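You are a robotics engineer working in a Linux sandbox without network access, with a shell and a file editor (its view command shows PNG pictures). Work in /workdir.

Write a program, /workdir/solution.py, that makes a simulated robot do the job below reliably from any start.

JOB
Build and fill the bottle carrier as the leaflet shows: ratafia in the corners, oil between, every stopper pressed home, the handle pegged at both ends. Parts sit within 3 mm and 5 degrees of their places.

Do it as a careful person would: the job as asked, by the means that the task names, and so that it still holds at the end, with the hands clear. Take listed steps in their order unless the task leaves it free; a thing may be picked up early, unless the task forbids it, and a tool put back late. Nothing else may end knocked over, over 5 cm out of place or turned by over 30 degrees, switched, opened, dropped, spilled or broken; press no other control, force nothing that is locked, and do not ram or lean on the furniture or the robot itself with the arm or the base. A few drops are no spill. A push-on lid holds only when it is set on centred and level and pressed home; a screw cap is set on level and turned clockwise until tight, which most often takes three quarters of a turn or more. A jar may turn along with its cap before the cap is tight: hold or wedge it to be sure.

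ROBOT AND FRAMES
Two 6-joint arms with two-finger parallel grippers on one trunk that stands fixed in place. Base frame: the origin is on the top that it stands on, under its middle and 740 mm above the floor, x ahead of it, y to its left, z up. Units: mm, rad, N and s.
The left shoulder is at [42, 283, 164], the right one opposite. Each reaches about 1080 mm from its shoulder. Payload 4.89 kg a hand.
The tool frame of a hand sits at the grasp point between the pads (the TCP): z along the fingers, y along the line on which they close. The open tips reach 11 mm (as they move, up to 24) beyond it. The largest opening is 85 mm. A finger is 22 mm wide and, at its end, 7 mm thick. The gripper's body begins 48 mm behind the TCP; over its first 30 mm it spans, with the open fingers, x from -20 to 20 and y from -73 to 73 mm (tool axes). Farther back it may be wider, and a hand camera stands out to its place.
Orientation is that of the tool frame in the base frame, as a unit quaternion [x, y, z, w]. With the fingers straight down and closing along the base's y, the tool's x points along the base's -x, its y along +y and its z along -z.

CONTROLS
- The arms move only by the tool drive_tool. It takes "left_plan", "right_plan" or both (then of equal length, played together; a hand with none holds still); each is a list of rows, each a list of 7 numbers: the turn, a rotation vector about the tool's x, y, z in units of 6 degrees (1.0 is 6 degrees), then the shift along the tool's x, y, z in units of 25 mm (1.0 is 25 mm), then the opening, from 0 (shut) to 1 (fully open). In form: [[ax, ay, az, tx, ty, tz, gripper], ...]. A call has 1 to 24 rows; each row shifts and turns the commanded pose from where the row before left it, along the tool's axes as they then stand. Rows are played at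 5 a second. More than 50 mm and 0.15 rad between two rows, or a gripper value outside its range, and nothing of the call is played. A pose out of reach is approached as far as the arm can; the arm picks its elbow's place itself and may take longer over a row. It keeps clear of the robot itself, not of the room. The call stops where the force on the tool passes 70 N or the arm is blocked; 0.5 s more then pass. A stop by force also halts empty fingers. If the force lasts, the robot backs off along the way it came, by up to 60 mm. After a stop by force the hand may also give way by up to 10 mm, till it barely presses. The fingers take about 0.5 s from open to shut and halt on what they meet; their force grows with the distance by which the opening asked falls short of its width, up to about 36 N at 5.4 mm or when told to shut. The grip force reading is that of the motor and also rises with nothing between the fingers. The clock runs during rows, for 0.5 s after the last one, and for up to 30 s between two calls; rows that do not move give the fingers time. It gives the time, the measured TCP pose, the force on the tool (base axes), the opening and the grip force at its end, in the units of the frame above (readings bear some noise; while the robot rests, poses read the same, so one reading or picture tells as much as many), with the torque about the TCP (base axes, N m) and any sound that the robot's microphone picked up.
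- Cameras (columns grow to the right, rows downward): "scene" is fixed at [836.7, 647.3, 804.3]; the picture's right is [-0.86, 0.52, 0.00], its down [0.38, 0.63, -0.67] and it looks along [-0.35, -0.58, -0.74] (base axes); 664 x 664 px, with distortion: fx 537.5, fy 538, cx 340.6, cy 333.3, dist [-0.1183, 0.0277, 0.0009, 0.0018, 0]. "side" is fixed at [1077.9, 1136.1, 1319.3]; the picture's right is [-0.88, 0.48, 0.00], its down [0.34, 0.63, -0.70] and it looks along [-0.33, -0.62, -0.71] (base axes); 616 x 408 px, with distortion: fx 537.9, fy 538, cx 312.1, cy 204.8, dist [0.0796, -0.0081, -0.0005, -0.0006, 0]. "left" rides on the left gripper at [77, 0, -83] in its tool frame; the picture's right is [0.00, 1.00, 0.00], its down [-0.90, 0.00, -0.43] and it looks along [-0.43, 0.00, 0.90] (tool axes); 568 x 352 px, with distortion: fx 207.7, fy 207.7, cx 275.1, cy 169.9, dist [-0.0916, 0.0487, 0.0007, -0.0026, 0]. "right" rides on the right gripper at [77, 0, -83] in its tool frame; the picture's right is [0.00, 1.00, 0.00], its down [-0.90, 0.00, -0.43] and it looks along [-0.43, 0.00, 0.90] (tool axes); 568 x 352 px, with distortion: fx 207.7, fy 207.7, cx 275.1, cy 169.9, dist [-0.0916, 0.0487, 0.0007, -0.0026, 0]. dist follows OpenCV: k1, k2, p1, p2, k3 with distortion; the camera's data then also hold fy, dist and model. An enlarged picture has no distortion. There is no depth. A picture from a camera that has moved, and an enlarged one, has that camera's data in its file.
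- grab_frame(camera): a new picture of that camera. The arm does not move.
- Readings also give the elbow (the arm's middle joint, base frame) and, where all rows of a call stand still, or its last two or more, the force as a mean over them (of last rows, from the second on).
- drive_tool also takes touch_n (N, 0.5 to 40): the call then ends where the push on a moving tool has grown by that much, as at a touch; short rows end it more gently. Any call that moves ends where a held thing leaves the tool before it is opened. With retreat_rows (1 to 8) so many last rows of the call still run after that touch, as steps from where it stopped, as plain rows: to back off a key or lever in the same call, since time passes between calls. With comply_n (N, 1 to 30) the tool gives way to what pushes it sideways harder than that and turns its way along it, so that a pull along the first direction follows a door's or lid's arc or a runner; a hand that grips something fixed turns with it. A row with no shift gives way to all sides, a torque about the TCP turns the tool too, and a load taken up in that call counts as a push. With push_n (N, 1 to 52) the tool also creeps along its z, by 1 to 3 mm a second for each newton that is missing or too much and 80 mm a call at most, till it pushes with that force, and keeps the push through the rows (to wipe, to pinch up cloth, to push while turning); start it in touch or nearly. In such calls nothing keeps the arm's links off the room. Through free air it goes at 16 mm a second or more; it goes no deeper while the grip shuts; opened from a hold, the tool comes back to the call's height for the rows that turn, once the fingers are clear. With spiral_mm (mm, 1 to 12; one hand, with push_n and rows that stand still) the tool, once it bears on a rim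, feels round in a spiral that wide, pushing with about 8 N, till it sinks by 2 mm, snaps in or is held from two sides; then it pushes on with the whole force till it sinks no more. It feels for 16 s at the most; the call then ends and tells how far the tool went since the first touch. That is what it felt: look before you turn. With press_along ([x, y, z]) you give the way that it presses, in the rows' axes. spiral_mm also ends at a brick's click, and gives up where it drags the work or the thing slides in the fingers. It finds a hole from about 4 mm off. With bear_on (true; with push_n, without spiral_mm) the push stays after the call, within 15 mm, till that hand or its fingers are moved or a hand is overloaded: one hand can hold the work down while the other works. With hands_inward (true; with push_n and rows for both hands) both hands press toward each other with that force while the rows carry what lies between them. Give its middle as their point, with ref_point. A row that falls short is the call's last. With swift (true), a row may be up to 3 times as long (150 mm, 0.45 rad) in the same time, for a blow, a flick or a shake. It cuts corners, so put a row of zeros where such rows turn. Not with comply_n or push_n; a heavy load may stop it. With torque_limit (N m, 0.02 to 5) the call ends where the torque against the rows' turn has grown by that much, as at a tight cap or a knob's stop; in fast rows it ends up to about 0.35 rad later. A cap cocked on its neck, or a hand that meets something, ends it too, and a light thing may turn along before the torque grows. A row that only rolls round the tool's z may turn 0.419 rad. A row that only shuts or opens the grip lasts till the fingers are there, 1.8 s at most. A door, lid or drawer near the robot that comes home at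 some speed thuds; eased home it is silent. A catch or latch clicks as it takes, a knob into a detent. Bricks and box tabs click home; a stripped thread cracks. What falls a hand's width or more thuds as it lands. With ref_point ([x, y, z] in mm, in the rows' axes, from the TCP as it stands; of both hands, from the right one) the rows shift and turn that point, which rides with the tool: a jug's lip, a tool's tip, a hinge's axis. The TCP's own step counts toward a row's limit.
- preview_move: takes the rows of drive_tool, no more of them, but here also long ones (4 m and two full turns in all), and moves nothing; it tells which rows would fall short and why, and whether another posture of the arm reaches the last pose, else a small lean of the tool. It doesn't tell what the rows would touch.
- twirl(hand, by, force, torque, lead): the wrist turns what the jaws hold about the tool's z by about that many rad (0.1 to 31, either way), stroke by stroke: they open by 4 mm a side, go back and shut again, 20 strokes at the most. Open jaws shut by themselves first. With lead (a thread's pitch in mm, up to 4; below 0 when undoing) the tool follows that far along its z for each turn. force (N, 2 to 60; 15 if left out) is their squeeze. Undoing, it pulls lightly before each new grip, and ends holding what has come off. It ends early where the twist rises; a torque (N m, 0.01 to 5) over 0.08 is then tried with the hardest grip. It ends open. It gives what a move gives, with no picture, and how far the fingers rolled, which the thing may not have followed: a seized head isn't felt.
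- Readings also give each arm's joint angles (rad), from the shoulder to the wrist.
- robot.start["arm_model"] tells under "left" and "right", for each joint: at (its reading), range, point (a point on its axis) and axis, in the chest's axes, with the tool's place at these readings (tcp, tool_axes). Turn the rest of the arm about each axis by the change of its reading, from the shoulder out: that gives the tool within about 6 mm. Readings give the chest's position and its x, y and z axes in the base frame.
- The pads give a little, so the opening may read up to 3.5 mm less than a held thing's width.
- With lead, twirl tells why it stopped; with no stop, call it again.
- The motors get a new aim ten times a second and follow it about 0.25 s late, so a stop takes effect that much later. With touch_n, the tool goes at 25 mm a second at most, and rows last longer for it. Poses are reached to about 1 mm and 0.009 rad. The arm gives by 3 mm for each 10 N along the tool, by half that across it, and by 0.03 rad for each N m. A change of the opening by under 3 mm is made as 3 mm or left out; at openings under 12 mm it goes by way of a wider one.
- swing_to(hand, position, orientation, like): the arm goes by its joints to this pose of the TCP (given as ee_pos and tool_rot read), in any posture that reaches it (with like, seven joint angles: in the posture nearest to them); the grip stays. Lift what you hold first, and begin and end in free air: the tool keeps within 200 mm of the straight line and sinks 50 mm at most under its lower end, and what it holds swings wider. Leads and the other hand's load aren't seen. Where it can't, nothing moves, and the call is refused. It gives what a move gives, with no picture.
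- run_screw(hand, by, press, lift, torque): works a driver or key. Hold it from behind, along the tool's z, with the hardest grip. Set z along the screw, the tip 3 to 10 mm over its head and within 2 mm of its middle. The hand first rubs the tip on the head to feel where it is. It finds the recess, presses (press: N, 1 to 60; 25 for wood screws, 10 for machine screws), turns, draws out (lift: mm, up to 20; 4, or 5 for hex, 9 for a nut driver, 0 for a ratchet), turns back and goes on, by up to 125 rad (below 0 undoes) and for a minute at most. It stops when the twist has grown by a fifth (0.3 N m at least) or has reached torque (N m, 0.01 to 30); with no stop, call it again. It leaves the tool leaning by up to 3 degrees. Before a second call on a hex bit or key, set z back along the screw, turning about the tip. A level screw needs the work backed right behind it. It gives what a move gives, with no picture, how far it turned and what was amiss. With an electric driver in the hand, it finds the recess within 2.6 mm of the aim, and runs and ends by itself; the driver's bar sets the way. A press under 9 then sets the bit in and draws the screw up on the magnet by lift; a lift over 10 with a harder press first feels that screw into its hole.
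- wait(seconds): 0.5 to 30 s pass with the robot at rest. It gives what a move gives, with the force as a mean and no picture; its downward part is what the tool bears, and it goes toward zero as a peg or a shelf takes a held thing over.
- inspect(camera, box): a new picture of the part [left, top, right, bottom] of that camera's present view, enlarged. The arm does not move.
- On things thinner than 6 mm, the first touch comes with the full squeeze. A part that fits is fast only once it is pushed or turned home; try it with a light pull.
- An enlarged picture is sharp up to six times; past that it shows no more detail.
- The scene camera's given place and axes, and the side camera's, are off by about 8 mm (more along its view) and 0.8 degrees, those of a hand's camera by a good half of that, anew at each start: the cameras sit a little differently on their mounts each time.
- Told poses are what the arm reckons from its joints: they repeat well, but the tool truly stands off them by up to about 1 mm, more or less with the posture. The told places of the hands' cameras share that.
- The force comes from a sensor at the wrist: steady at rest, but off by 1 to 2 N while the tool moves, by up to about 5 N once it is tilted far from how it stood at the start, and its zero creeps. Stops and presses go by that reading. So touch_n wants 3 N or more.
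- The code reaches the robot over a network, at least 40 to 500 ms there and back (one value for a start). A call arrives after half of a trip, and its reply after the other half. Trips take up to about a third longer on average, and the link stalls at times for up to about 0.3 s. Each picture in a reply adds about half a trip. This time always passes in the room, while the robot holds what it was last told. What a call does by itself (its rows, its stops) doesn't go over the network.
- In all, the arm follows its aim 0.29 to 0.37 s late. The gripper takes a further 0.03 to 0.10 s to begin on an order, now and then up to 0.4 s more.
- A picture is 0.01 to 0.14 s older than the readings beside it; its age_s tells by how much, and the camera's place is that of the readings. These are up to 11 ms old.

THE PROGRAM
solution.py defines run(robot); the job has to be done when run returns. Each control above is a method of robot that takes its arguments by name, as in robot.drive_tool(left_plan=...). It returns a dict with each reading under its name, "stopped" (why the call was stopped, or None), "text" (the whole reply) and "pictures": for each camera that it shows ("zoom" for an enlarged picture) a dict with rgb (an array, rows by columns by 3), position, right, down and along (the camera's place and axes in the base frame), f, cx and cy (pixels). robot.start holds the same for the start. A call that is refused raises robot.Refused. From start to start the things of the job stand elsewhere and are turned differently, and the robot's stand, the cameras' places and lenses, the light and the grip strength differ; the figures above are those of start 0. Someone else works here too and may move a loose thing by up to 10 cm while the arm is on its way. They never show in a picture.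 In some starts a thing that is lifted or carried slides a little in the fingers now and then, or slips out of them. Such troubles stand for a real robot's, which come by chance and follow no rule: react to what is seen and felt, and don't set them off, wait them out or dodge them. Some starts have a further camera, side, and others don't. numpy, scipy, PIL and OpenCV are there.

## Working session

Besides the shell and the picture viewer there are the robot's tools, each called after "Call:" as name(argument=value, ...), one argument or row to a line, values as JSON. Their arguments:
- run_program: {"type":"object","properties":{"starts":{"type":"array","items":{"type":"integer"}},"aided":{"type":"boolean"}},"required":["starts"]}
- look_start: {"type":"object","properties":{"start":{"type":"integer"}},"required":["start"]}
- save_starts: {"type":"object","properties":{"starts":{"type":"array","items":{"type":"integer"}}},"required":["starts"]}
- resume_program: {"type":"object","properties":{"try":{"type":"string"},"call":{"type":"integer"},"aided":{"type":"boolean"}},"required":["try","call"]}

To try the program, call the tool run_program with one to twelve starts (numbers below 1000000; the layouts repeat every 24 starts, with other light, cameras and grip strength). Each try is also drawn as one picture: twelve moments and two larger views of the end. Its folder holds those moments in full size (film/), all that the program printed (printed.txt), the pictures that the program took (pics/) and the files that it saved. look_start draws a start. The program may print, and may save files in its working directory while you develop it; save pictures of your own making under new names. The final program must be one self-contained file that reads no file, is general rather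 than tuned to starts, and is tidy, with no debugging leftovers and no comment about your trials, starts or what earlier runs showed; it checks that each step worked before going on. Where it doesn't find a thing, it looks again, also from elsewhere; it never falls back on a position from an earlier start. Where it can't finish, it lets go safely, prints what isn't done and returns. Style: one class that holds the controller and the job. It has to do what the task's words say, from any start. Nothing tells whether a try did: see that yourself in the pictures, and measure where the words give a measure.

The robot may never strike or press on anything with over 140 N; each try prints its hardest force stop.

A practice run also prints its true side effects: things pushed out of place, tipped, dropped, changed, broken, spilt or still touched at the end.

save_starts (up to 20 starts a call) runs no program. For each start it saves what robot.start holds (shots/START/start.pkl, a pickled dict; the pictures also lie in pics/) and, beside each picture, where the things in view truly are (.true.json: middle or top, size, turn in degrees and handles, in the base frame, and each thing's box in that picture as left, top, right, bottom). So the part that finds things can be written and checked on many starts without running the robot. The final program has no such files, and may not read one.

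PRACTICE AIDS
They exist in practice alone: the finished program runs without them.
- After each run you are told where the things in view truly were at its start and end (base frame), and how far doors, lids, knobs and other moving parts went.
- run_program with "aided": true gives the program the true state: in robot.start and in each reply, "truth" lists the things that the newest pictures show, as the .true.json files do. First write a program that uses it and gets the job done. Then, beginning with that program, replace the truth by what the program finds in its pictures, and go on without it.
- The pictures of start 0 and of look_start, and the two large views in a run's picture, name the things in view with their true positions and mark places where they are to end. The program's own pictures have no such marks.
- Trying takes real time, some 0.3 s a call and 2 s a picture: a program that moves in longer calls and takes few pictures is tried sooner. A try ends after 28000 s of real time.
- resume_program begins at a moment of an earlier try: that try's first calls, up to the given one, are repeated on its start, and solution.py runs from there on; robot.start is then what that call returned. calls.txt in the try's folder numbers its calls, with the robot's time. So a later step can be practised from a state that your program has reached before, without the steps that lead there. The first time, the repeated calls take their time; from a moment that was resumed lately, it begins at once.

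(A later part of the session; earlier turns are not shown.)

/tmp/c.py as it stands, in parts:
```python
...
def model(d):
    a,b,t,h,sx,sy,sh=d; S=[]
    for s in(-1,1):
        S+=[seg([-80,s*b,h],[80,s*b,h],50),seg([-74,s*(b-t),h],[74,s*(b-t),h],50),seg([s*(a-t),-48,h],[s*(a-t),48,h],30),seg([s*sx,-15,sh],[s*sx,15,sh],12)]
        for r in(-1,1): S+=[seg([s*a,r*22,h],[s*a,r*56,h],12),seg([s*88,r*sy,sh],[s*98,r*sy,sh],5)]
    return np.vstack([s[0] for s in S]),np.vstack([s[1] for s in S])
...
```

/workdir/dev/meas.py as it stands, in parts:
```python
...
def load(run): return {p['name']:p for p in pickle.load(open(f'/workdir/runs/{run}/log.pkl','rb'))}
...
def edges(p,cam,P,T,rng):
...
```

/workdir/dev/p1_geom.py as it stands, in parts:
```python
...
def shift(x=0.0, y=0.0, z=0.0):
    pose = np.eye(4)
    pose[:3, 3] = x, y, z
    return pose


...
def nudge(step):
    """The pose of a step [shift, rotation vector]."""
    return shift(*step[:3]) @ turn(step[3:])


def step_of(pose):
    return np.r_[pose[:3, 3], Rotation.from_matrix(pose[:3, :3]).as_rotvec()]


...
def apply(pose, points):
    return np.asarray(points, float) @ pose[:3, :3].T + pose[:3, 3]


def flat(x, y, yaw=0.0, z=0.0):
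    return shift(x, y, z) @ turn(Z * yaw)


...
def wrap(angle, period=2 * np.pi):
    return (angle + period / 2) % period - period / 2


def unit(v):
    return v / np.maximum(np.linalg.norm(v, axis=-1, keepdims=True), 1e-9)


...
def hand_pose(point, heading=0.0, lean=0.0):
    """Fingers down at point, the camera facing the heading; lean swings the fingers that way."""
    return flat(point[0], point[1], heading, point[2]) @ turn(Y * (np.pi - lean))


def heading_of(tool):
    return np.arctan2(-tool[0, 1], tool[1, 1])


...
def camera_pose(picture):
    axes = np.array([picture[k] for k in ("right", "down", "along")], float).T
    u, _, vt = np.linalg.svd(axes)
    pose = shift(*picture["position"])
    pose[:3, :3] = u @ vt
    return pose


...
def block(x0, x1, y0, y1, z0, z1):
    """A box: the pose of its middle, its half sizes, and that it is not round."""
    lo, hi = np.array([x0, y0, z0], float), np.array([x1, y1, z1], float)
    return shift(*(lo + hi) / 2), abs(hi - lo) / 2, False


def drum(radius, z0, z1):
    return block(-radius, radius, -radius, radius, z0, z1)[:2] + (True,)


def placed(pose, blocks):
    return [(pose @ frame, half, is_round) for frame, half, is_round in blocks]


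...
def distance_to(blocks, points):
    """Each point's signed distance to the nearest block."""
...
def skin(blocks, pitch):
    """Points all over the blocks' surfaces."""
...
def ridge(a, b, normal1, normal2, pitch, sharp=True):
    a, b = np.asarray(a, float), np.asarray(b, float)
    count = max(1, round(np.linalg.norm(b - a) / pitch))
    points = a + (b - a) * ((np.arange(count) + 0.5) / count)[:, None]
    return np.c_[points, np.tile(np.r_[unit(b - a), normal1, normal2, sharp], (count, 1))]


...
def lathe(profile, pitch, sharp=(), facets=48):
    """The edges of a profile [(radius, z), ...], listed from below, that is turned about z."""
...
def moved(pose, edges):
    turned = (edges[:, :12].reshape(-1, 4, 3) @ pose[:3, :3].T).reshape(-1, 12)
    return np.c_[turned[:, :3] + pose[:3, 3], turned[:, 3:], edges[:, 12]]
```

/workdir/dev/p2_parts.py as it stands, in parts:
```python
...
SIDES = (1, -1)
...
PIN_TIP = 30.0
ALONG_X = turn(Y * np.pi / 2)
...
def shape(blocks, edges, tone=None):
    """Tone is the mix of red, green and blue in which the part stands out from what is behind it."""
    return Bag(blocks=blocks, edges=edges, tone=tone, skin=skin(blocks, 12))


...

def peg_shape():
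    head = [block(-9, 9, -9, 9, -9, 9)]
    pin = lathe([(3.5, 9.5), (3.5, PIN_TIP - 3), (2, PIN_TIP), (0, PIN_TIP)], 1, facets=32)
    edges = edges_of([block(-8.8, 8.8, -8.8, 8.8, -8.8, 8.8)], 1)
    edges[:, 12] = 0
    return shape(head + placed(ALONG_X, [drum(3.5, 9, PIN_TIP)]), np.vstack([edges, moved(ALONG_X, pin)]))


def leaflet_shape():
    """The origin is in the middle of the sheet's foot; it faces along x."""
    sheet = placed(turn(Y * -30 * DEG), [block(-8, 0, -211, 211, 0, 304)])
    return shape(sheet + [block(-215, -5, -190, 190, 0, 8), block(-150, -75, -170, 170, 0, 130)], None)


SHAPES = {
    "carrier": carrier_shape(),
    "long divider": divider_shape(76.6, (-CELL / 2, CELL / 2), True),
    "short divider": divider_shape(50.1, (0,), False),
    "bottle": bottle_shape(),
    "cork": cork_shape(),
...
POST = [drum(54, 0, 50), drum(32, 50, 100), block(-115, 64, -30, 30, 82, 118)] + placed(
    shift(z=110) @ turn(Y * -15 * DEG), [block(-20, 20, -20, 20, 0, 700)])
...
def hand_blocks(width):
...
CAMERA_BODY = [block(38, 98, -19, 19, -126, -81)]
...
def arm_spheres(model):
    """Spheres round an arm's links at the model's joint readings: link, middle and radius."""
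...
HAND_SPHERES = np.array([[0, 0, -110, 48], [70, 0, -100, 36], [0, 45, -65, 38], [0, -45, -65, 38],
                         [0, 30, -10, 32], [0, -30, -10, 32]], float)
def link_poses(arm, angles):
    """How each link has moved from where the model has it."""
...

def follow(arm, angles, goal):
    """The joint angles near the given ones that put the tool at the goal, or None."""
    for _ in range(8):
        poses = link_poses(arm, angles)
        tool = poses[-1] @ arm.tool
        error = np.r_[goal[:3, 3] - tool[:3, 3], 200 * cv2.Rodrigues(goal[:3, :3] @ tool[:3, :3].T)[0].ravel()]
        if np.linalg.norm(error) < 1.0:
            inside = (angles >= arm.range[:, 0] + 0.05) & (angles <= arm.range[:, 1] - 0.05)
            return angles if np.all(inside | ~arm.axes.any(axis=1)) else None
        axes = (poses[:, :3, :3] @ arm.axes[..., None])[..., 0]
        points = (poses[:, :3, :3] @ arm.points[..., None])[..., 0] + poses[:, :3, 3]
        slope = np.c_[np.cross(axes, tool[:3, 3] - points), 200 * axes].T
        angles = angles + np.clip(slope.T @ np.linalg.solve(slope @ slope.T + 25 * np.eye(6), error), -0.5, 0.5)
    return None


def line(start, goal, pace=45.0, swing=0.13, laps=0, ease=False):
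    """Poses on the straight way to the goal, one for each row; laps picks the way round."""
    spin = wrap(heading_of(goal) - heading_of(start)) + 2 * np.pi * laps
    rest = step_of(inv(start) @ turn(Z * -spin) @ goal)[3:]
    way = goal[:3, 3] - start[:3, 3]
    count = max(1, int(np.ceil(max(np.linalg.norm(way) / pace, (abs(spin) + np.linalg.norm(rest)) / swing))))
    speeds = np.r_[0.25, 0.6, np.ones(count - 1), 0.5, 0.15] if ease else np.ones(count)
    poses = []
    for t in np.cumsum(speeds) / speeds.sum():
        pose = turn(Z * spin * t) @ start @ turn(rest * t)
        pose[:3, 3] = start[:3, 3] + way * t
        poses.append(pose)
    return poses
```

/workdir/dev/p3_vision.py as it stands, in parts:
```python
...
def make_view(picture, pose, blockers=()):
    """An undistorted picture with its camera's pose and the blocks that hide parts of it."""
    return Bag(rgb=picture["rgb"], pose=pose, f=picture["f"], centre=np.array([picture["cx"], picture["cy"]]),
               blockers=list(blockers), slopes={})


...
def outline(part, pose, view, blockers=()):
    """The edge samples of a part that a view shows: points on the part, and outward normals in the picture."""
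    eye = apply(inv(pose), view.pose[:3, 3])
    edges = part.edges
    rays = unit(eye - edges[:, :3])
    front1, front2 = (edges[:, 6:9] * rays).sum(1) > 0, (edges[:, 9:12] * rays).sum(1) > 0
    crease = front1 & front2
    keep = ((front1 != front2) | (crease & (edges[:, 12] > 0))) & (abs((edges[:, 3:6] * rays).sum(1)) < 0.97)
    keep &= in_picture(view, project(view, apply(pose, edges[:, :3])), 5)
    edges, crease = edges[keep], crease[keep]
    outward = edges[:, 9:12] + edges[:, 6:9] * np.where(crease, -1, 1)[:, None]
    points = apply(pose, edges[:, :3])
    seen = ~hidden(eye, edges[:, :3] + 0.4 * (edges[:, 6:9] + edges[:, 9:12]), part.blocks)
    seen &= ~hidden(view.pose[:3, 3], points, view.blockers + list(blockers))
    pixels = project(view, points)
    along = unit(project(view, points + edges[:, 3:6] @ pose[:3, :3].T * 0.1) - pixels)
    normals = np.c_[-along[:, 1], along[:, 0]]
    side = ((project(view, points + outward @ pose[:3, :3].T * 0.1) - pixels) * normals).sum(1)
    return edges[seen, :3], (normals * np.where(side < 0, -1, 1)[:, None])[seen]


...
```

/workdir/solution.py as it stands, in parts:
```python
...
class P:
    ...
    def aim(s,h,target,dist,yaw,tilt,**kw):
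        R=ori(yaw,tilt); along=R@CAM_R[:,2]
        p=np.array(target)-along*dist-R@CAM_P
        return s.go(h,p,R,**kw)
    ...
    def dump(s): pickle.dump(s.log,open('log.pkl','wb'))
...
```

View /tmp/m.png

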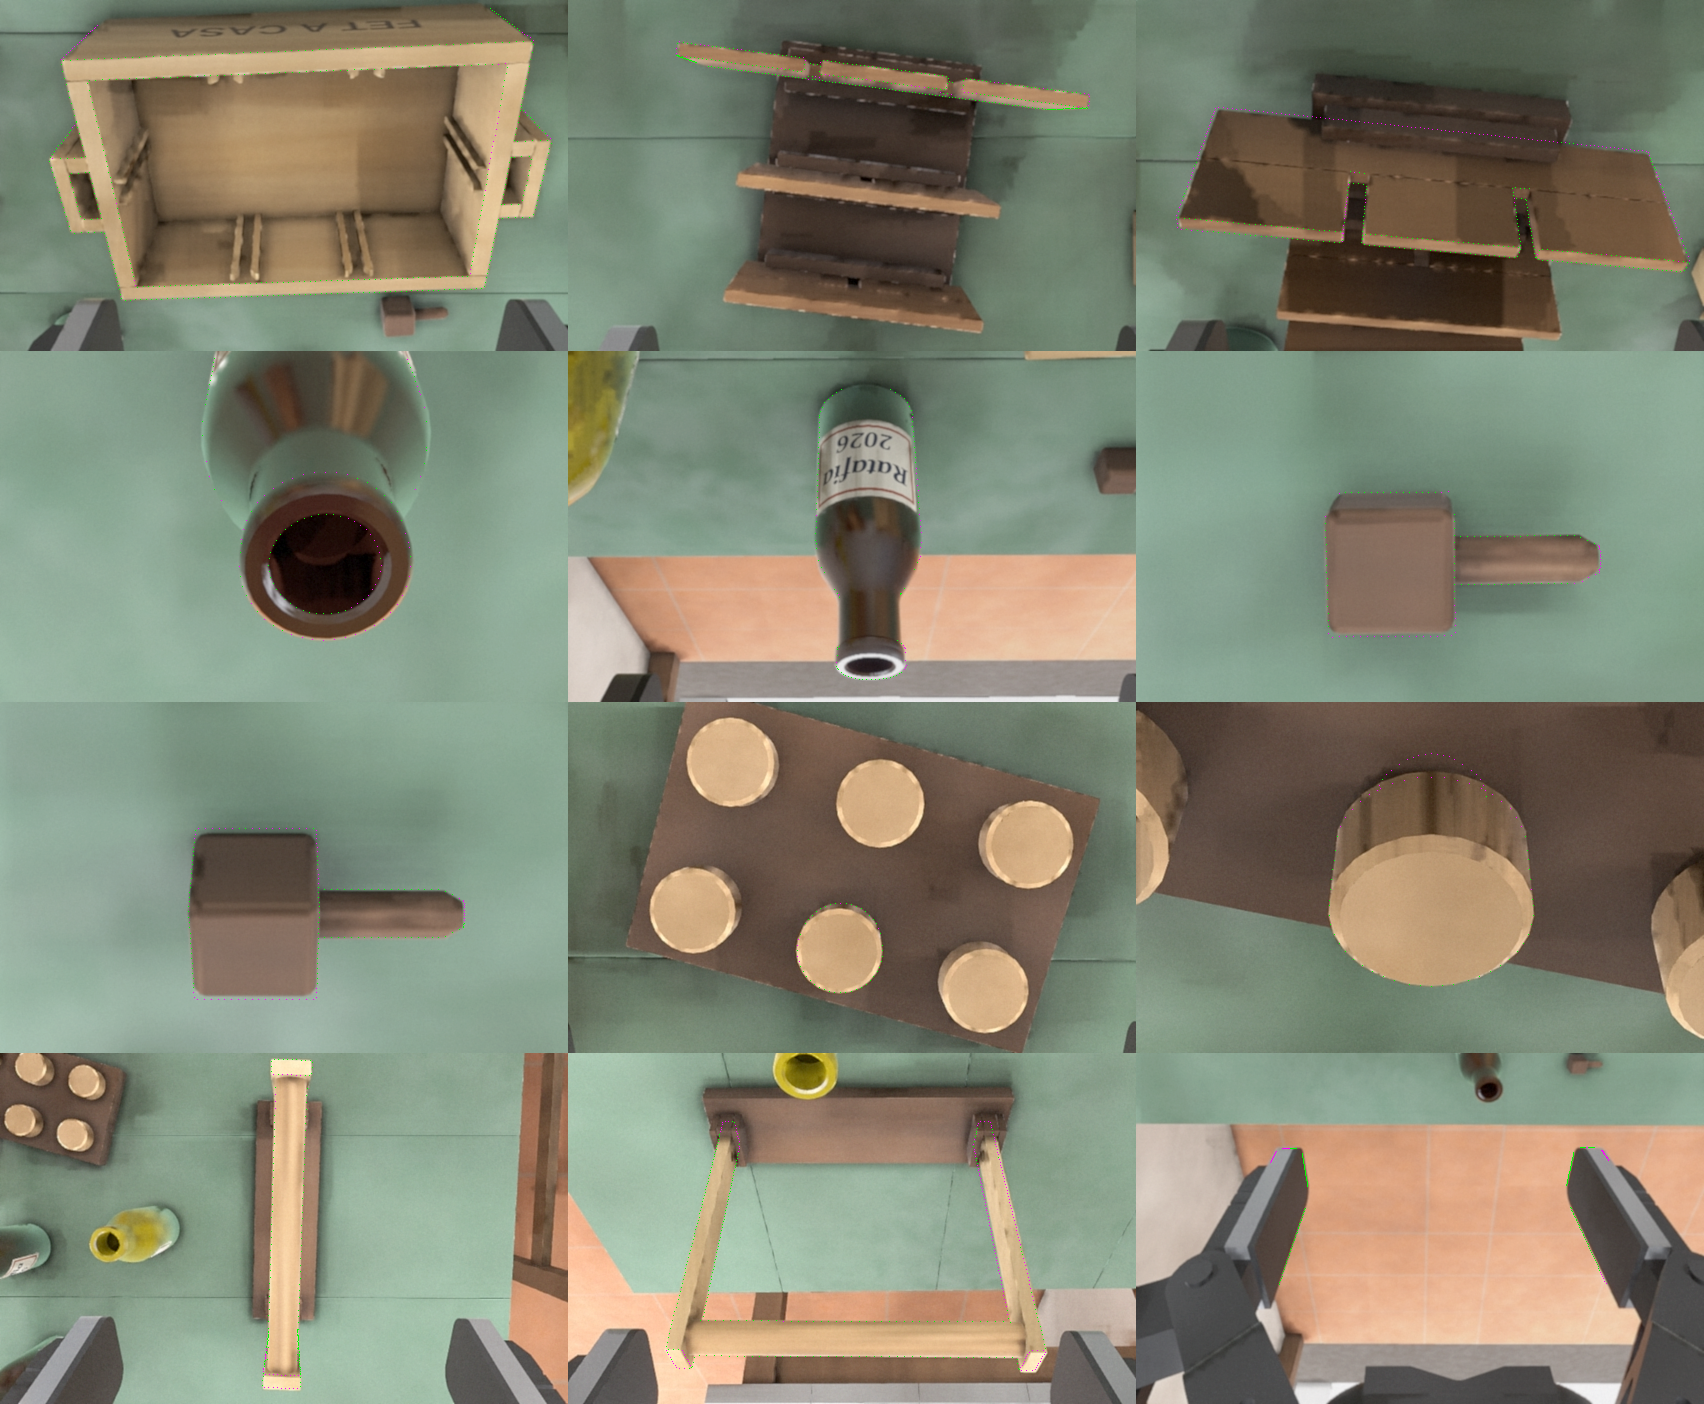

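```bash
cd /workdir; python3 - <<'E'
s=open('dev/p2_parts.py').read()
a=s.index('def follow(');b=s.index('def line(')
s=s[:a]+'''def follow(arm, angles, goal, unwind=False):
    """The joint angles near the given ones that put the tool at the goal, or None."""
    for _ in range(30 if unwind else 8):
        poses = link_poses(arm, angles)
        tool = poses[-1] @ arm.tool
        error = np.r_[goal[:3, 3] - tool[:3, 3], 200 * cv2.Rodrigues(goal[:3, :3] @ tool[:3, :3].T)[0].ravel()]
        if np.linalg.norm(error) < 1.0:
            angles = np.r_[angles[:-1], wrap(angles[-1])] if unwind else angles
            inside = (angles >= arm.range[:, 0] + 0.05) & (angles <= arm.range[:, 1] - 0.05)
            return angles if np.all(inside | ~arm.axes.any(axis=1)) else None
        axes = (poses[:, :3, :3] @ arm.axes[..., None])[..., 0]
        points = (poses[:, :3, :3] @ arm.points[..., None])[..., 0] + poses[:, :3, 3]
        slope = np.c_[np.cross(axes, tool[:3, 3] - points), 200 * axes].T
        step = slope.T @ np.linalg.solve(slope @ slope.T + 25 * np.eye(6), error)
        angles = angles + step / max(1.0, abs(step[:-1]).max() / 0.4)
    return None


'''+s[b:]
a=s.index('def peg_shape');b=s.index('def leaflet_shape')
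s=s[:a]+'''def peg_shape():
    """The head is a cube with bevelled edges; the pin points along x."""
    rows = [moved(ALONG_X, lathe([(3.5, 9.5), (3.5, PIN_TIP - 3), (2, PIN_TIP), (0, PIN_TIP)], 1, facets=32))]
    faces = [s * axis for axis in (X, Y, Z) for s in SIDES]
    for face, next_face in ((a, b) for a in faces for b in faces if a @ b == 0):
        middle, along = face * 9 + next_face * 7.8, np.cross(face, next_face) * 7.5
        rows.append(ridge(middle - along, middle + along, face, unit(face + next_face), 1, False))
    return shape([block(-9, 9, -9, 9, -9, 9)] + placed(ALONG_X, [drum(3.5, 9, PIN_TIP)]), np.vstack(rows))


'''+s[b:]
open('dev/p2_parts.py','w').write(s)
s=open('dev/p3_vision.py').read()
s=s.replace("0.4 * (edges[:, 6:9] + edges[:, 9:12])","0.7 * (edges[:, 6:9] + edges[:, 9:12])")
open('dev/p3_vision.py','w').write(s)
E
cat > dev/p5_core.py <<'E'
# ---------------------------------------------------------------- the controller and the job

OPEN = 85.0
HIGH = 430.0


class CarrierJob:
    def __init__(self, robot):
        self.robot = robot
        self.read = robot.start
        chest = shift(*robot.start["chest position"])
        chest[:3, :3] = np.array(robot.start["chest axes"], float).T
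        self.arms = {hand: self.arm_from(robot.start["arm_model"][hand], chest) for hand in HANDS}
        self.aim = {hand: self.tool(hand) for hand in HANDS}
        self.jaws = {hand: OPEN for hand in HANDS}
        self.load = {hand: None for hand in HANDS}
        self.mount = {hand: CAMERA.copy() for hand in HANDS}
        self.lens = {hand: robot.start["pictures"][hand] for hand in HANDS}
        self.told_mount = {hand: [inv(self.tool(hand)) @ camera_pose(self.lens[hand])] for hand in HANDS}
        self.skins = {}
        self.things = []

    # ------------------------------------------------------------ readings

    @staticmethod
    def arm_from(model, chest):
        tool = shift(*model["tcp"])
        tool[:3, :3] = Rotation.from_matrix(np.array(model["tool_axes"], float).T).as_matrix()
        spheres = arm_spheres(model)
        return Bag(at=np.array(model["at"], float), range=np.array(model["range"], float), tool=chest @ tool,
                   points=apply(chest, model["point"]), axes=unit(np.array(model["axis"], float) @ chest[:3, :3].T),
                   links=spheres[:, 0].astype(int), middles=apply(chest, spheres[:, 1:4]), radii=spheres[:, 4])

    def tool(self, hand):
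        pose = shift(*self.read[hand + "_ee_pos"])
        pose[:3, :3] = Rotation.from_quat(self.read[hand + "_tool_rot"]).as_matrix()
        return pose

    def angles(self, hand):
        return np.array(self.read[hand + "_joint angles"], float)

    def force(self, hand):
        return np.array(self.read[hand + "_force"], float)

    def width(self, hand):
        return self.read[hand + "_width"]

    @staticmethod
    def other(hand):
        return HANDS[hand == HANDS[0]]

    def all_of(self, kind, where=None):
        return [t for t in self.things if t.kind == kind and where in (None, t.where)]

    # ------------------------------------------------------------ keeping clear

    def obstacles(self, skip=()):
        blocks = list(POST)
        for thing in self.things:
            if thing.where != "hand" and not any(thing is s for s in skip):
                blocks += placed(thing.pose, SHAPES[thing.kind].blocks)
        return blocks

    def spheres(self, hand, angles):
        """The middles and radii of the spheres round an arm, the hand's last."""
        arm = self.arms[hand]
        poses = link_poses(arm, angles)
        links = poses[arm.links]
        middles = (links[:, :3, :3] @ arm.middles[..., None])[..., 0] + links[:, :3, 3]
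        middles = np.vstack([middles, apply(poses[-1] @ arm.tool, HAND_SPHERES[:, :3])])
        return middles, np.r_[arm.radii, HAND_SPHERES[:, 3]]

    def hand_skin(self, width):
        if round(width) not in self.skins:
            self.skins[round(width)] = skin(hand_blocks(round(width)) + CAMERA_BODY, 11)
        return self.skins[round(width)]

    def clearance(self, hand, pose, angles, blocks, width, carried=None, rival=None):
        """How near the hand, what it carries and the arm come to the blocks, the table and the other arm."""
        if angles is None:
            return -np.inf
        points = apply(pose, self.hand_skin(width))
        room = points[:, 2].min() + 6
        if carried is not None:
            points = np.vstack([points, apply(pose, carried)])
        middle = points.mean(axis=0)
        reach = np.linalg.norm(points - middle, axis=1).max() + 40
        near = [b for b in blocks if np.linalg.norm(b[0][:3, 3] - middle) < reach + np.linalg.norm(b[1])]
        room = min(room, distance_to(near, points).min()) if near else room
        middles, radii = self.spheres(hand, angles)
        links = slice(np.sum(self.arms[hand].links == 0), -len(HAND_SPHERES))
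        room = min(room, (distance_to(blocks, middles[links]) - radii[links]).min() - 2)
        own = slice(0, np.sum(self.arms[hand].links <= 1))
        last = slice(-len(HAND_SPHERES) - 6, None)
        gaps = np.linalg.norm(middles[own, None] - middles[last], axis=2) - radii[own, None] - radii[last]
        room = min(room, gaps.min())
        if rival is not None:
            gaps = np.linalg.norm(middles[:, None] - rival[0], axis=2) - radii[:, None] - rival[1]
            room = min(room, gaps.min() - 12)
        return room

    def posture(self, hand, pose):
        """The joint angles for a pose, whichever way the wrist has to turn to get there."""
        arm = self.arms[hand]
        seed = arm.at.copy()
        seed[-1] += wrap(heading_of(pose) - heading_of(arm.tool)) * np.sign(arm.axes[-1, 2])
        return follow(arm, seed, pose, unwind=True)

    def room(self, hand, poses, width=None, skip=(), carried=None, rival=None, enough=-np.inf):
        """The least clearance at poses that follow closely on one another."""
        width = self.jaws[hand] if width is None else width
        blocks, angles, least = self.obstacles(skip), self.posture(hand, poses[0]), np.inf
        for pose in poses:
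            angles = None if angles is None else follow(self.arms[hand], angles, pose)
            least = min(least, self.clearance(hand, pose, angles, blocks, width, carried, rival))
            if least <= enough:
                break
        return least

    def carried(self, hand):
        thing = self.load[hand]
        return None if thing is None else apply(thing.grip, SHAPES[thing.kind].skin)

    def rival(self, hand):
        return self.spheres(self.other(hand), self.angles(self.other(hand)))

    def route(self, hand, goal, rival):
        """Rows' poses on a clear way to the goal: straight, over the top, or by way of the arm's own side."""
        start, arm = self.aim[hand], self.arms[hand]
        blocks, carried = self.obstacles(), self.carried(hand)
        pace = (30, 0.11) if self.load[hand] else (48, 0.14)
        room = lambda pose, angles: self.clearance(hand, pose, angles, blocks, self.jaws[hand], carried, rival)
        at_start, at_goal = room(start, self.angles(hand)), room(goal, self.posture(hand, goal))
        if at_goal < 0:
            return None
        lifted = lambda pose, z: shift(z=z - pose[2, 3]) @ pose
        low = max(start[2, 3], goal[2, 3])
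        heights = [low] + [z for z in (220, 290, 360, HIGH, HIGH + 70) if z > low + 20]
        ways = [[start, goal]] + [[start, lifted(start, z), lifted(goal, z), goal] for z in heights]
        ways += [[start, lifted(start, z), lifted(self.home(hand), z), lifted(goal, z), goal] for z in heights[-3:]]
        for way in ways:
            angles, legs = self.angles(hand), []
            for a, b in zip(way, way[1:]):
                if np.allclose(a, b):
                    continue
                end = self.posture(hand, b)
                if end is None:
                    break
                spin = (end[-1] - angles[-1]) * np.sign(arm.axes[-1, 2])
                laps = round((spin - wrap(heading_of(b) - heading_of(a))) / (2 * np.pi))
                leg = line(a, b, *pace, laps=laps, ease=True)
                for pose in leg:
                    angles = follow(arm, angles, pose)
                    from_ends = [np.linalg.norm(pose[:3, 3] - p[:3, 3]) for p in (start, goal)]
                    need = min(15, at_start - 2 + from_ends[0] / 40, at_goal - 2 + from_ends[1] / 40)
                    if room(pose, angles) < need:
                        break
                else:
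                    legs.append(leg)
                    continue
                break
            else:
                return legs
        return None

    # ------------------------------------------------------------ moving

    def drive(self, hand, poses, width=None, **options):
        """Plays the poses as rows; returns why the robot stopped, or None."""
        self.jaws[hand] = self.jaws[hand] if width is None else width
        for first in range(0, len(poses), 24):
            chain = [self.aim[hand]] + poses[first:first + 24]
            steps = [step_of(inv(a) @ b) for a, b in zip(chain, chain[1:])]
            rows = [np.r_[s[3:] / (6 * DEG), s[:3] / 25, self.jaws[hand] / OPEN].tolist() for s in steps]
            self.read = self.robot.drive_tool(**{hand + "_plan": rows}, **options)
            self.aim[hand] = chain[-1]
            if self.read["stopped"]:
                way = unit(chain[-1][:3, 3] - chain[0][:3, 3])
                self.aim[hand] = self.tool(hand)
                if "touch_n" in options:
                    self.aim[hand] = shift(*way * (way @ (self.tool(hand) - chain[0])[:3, 3])) @ chain[0]
                return self.read["stopped"]
        return None

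    def move(self, hand, goal, width=None, pace=25.0):
        """A straight move that ends at rest in free air."""
        self.glide(hand, line(self.aim[hand], goal, pace, 0.11, ease=True), width)

    def glide(self, hand, poses, width=None):
        stopped = self.drive(hand, poses + poses[-1:], width)
        error = step_of(inv(self.aim[hand]) @ self.tool(hand))
        astray = np.linalg.norm(error[:3]) + 100 * np.linalg.norm(error[3:])
        self.aim[hand] = self.aim[hand] @ nudge(error * (1.0 if astray > 2.5 else 0.3))
        if stopped or astray > 15:
            raise RuntimeError(f"the {hand} hand did not get where it was sent: {stopped}")

    def home(self, hand):
        base = self.arms[hand].points[0]
        return hand_pose([base[0] + 400, base[1] * 1.05, HIGH])

    def travel(self, hand, goal):
        """Takes the hand to the goal round everything known; the other hand makes way if it must."""
        legs = self.route(hand, goal, self.rival(hand))
        if legs is None and self.route(hand, goal, None) is not None:
            self.park(self.other(hand))
            legs = self.route(hand, goal, self.rival(hand))
        if legs is None:
            raise RuntimeError(f"no clear way for the {hand} hand")
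        self.glide(hand, sum(legs, []) or [goal])

    def park(self, hand):
        legs = self.route(hand, self.home(hand), self.rival(hand))
        if legs:
            self.glide(hand, sum(legs, []))

    def set_jaws(self, hand, width):
        self.drive(hand, [self.aim[hand]] * 3, width)

    # ------------------------------------------------------------ looking

    def camera(self, hand):
        return self.tool(hand) @ self.mount[hand]

    def snap(self, hand, box):
        """An enlarged picture of a part of the hand camera's view."""
        picture = self.robot.inspect(camera=hand, box=[int(round(v)) for v in box])["pictures"]["zoom"]
        told = camera_pose(picture)
        self.told_mount[hand].append(inv(self.tool(hand)) @ told)
        usual = CAMERA @ nudge(np.median([step_of(inv(CAMERA) @ m) for m in self.told_mount[hand]], axis=0))
        tool = told @ inv(usual)
        blockers = placed(tool, hand_blocks(max(self.width(hand), 0)))
        blockers += placed(self.tool(self.other(hand)), hand_blocks(max(self.width(self.other(hand)), 0)) + CAMERA_BODY)
        view = make_view(picture, tool @ self.mount[hand], blockers)
        view.hand, view.tool = hand, tool
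        return view

    def look(self, hand, points, border=8.0):
        """A picture that just holds the points, with a border (mm) round them."""
        lens = self.lens[hand]
        local = apply(inv(self.camera(hand)), points)
        local[:, 2] = np.maximum(local[:, 2], 20)
        rays = np.vstack([local + [x, y, 0] for x in (-border, border) for y in (-border, border)])
        rays = np.clip(rays[:, :2] / rays[:, 2:], -1.6, 1.6)
        k1, k2 = lens.get("dist", np.zeros(2))[:2]
        square = (rays ** 2).sum(axis=1, keepdims=True)
        pixels = rays * (1 + k1 * square + k2 * square ** 2) * lens["f"] + [lens["cx"], lens["cy"]]
        size = np.array(lens["rgb"].shape[1::-1], float)
        low, high = np.clip(pixels.min(axis=0), 0, size), np.clip(pixels.max(axis=0), 0, size)
        half = size / 2 * np.clip(((high - low) / size).max(), 1 / 5, 1)
        middle = np.clip((low + high) / 2, half, size - half)
        return self.snap(hand, np.r_[middle - half, middle + half])

    def facing(self, hand, point, distance, heading, lean, above=0.15):
        """The tool's pose from which the camera sees the point at that distance, just above its middle."""
        pose = hand_pose([0, 0, 0], heading, lean)
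        camera = pose @ self.mount[hand]
        return shift(*(point - camera[:3, :3] @ unit(Z - Y * above) * distance - camera[:3, 3])) @ pose

E
cat > dev/x_collect.py <<'E'

def run(robot):
    import pickle,time
    j=CarrierJob(robot); log=[]
    def keep(v,name):
        log.append(dict(name=name,hand=v.hand,tool=v.tool,f=v.f,centre=v.centre,png=cv2.imencode('.png',v.rgb)[1],width=j.width(v.hand)))
    truth=robot.start['truth']; truth=truth['things'] if isinstance(truth,dict) else truth
    C=[t for t in truth if 'wooden' in t['name']][0]
    for h in HANDS: j.move(h,shift(z=HIGH-j.aim[h][2,3])@j.aim[h])
    t0=time.time()
    for h,s in(('right',-1),('left',1)):
        j.park(j.other(h))
        for i,(x,y) in enumerate([(520,400),(350,400),(180,400),(180,130),(350,130),(520,130)]):
            p=j.facing(h,np.array([x,s*y,0.]),520,0,-12*DEG,above=.24)
            try: j.travel(h,p)
            except RuntimeError as e: print(h,x,y,e); continue
            keep(j.snap(h,[85,0,465,235]),f'survey {x} {s*y}')
            if i in(1,3,4): keep(j.snap(h,[145,150,405,311]),'pads')
        c=np.array([*C['centre'][:2],50.])
        for hd,ln,d in((0,0,260),(80,-15,300),(-80,-5,300),(0,-30,260),(160*s*-1,5,300)):
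            try: j.travel(h,j.facing(h,c,d,hd*DEG,ln*DEG))
            except RuntimeError as e: print(h,hd,e); continue
            keep(j.look(h,apply(flat(*c[:2],C['yaw']*DEG),SHAPES['carrier'].skin),12),'carrier')
        keep(j.snap(h,[145,150,405,311]),'pads')
    print(time.time()-t0,time.process_time())
    pickle.dump(log,open('log.pkl','wb'))
E
cat dev/p[1-5]_*.py dev/x_collect.py > solution.py; python3 -c "import solution"
```

```text
(no output)
```

Call:
run_program(
  starts=[0,15],
  aided=true,
)

```text
start 0: the program ran to its end; ended at 101 s after 57 calls; force stops 0; side effects: none; picture: runs/007_start0/film.png
truly, at the start (base frame, mm): wooden bottle carrier middle [457.0, 30.0, 29.0], turned 80.0 degrees; long divider middle [364.0, -179.0, 37.0], turned 71.0 degrees; short divider middle [448.0, -209.0, 37.0], turned 71.0 degrees; short divider middle [406.0, -194.0, 37.0], turned 71.0 degrees; small ratafia bottle middle [586.0, -118.0, 63.0], turned 41.0 degrees; small oil bottle middle [594.0, -231.0, 63.0], turned 72.0 degrees; small ratafia bottle middle [538.0, -306.0, 63.0], turned 177.0 degrees; small ratafia bottle middle [525.0, 221.0, 63.0], turned 115.0 degrees; small oil bottle middle [497.0, 336.0, 63.0], turned -22.0 degrees; small ratafia bottle middle [600.0, 235.0, 63.0], turned 90.0 degrees; carrier handle middle [412.0, 441.0, 100.0], turned -178.0 degrees; handle peg middle [640.0, 25.0, 9.0], turned -91.0 degrees; handle peg middle [565.0, 114.0, 9.0], turned 103.0 degrees; cork stopper middle [418.0, 221.0, 21.0], turned 94.0 degrees; cork stopper middle [415.0, 269.0, 21.0], turned 94.0 degrees; cork stopper middle [412.0, 317.0, 21.0], turned 94.0 degrees
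truly, at the end (base frame, mm): wooden bottle carrier middle [457.0, 30.0, 29.0], turned 80.0 degrees; long divider middle [364.0, -179.0, 37.0], turned 71.0 degrees; short divider middle [448.0, -209.0, 37.0], turned 71.0 degrees; short divider middle [406.0, -194.0, 37.0], turned 71.0 degrees; small ratafia bottle middle [586.0, -118.0, 63.0], turned 41.0 degrees; small oil bottle middle [594.0, -231.0, 63.0], turned 72.0 degrees; small ratafia bottle middle [538.0, -306.0, 63.0], turned 177.0 degrees; small ratafia bottle middle [525.0, 221.0, 63.0], turned 115.0 degrees; small oil bottle middle [497.0, 336.0, 63.0], turned -22.0 degrees; small ratafia bottle middle [600.0, 235.0, 63.0], turned 90.0 degrees; carrier handle middle [412.0, 441.0, 100.0], turned -178.0 degrees; handle peg middle [640.0, 25.0, 9.0], turned -91.0 degrees; handle peg middle [565.0, 114.0, 9.0], turned 103.0 degrees; cork stopper middle [418.0, 221.0, 21.0], turned 94.0 degrees; cork stopper middle [415.0, 269.0, 21.0], turned 94.0 degrees; cork stopper middle [412.0, 317.0, 21.0], turned 94.0 degrees
right 180 130 the right hand did not get where it was sent: stopped in row 4 (right hand): the arm was blocked (forearm on something outside); the commanded pose is now the measured one
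left 180 130 the left hand did not get where it was sent: stopped in row 4 (left hand): the arm was blocked; the commanded pose is now the measured one
49.30174112319946 1.466846632

start 15: the program ran to its end; ended at 102 s after 61 calls; force stops 0; side effects: none; picture: runs/007_start15/film.png
truly, at the start (base frame, mm): wooden bottle carrier middle [190.0, 0.0, 29.0], turned -90.0 degrees; long divider middle [331.0, 218.0, 37.0], turned -72.0 degrees; short divider middle [245.0, 191.0, 37.0], turned -72.0 degrees; short divider middle [288.0, 205.0, 37.0], turned -72.0 degrees; small ratafia bottle middle [62.0, 181.0, 63.0], turned -112.0 degrees; small oil bottle middle [141.0, 147.0, 63.0], turned -22.0 degrees; small ratafia bottle middle [167.0, 336.0, 63.0], turned -52.0 degrees; small ratafia bottle middle [168.0, -140.0, 63.0], turned -97.0 degrees; small oil bottle middle [142.0, -238.0, 63.0], turned -36.0 degrees; small ratafia bottle middle [21.0, -182.0, 63.0], turned -86.0 degrees; carrier handle middle [277.0, -398.0, 100.0], turned -16.0 degrees; handle peg middle [71.0, 58.0, 9.0], turned -55.0 degrees; handle peg middle [91.0, -111.0, 9.0], turned -119.0 degrees; cork stopper middle [315.0, -149.0, 21.0], turned -112.0 degrees; cork stopper middle [297.0, -194.0, 21.0], turned -112.0 degrees; cork stopper middle [279.0, -238.0, 21.0], turned -112.0 degrees
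truly, at the end (base frame, mm): wooden bottle carrier middle [190.0, 0.0, 29.0], turned -90.0 degrees; long divider middle [331.0, 218.0, 37.0], turned -72.0 degrees; short divider middle [245.0, 191.0, 37.0], turned -72.0 degrees; short divider middle [288.0, 205.0, 37.0], turned -72.0 degrees; small ratafia bottle middle [62.0, 181.0, 63.0], turned -112.0 degrees; small oil bottle middle [141.0, 147.0, 63.0], turned -22.0 degrees; small ratafia bottle middle [168.0, 336.0, 63.0], turned -52.0 degrees; small ratafia bottle middle [168.0, -140.0, 63.0], turned -97.0 degrees; small oil bottle middle [97.0, -178.0, 22.0], turned 37.0 degrees; small ratafia bottle middle [21.0, -182.0, 63.0], turned -86.0 degrees; carrier handle middle [278.0, -398.0, 100.0], turned -16.0 degrees; handle peg middle [71.0, 58.0, 9.0], turned -55.0 degrees; handle peg middle [91.0, -111.0, 9.0], turned -119.0 degrees; cork stopper middle [315.0, -149.0, 21.0], turned -112.0 degrees; cork stopper middle [297.0, -194.0, 21.0], turned -112.0 degrees; cork stopper middle [279.0, -238.0, 21.0], turned -112.0 degrees
60.735079765319824 1.597476378
```

```bash
df -h /workdir | tail -1; du -sh /workdir/runs
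```

```text
/dev/vda        252G  1.7G   80G   2% /
125M	/workdir/runs
```

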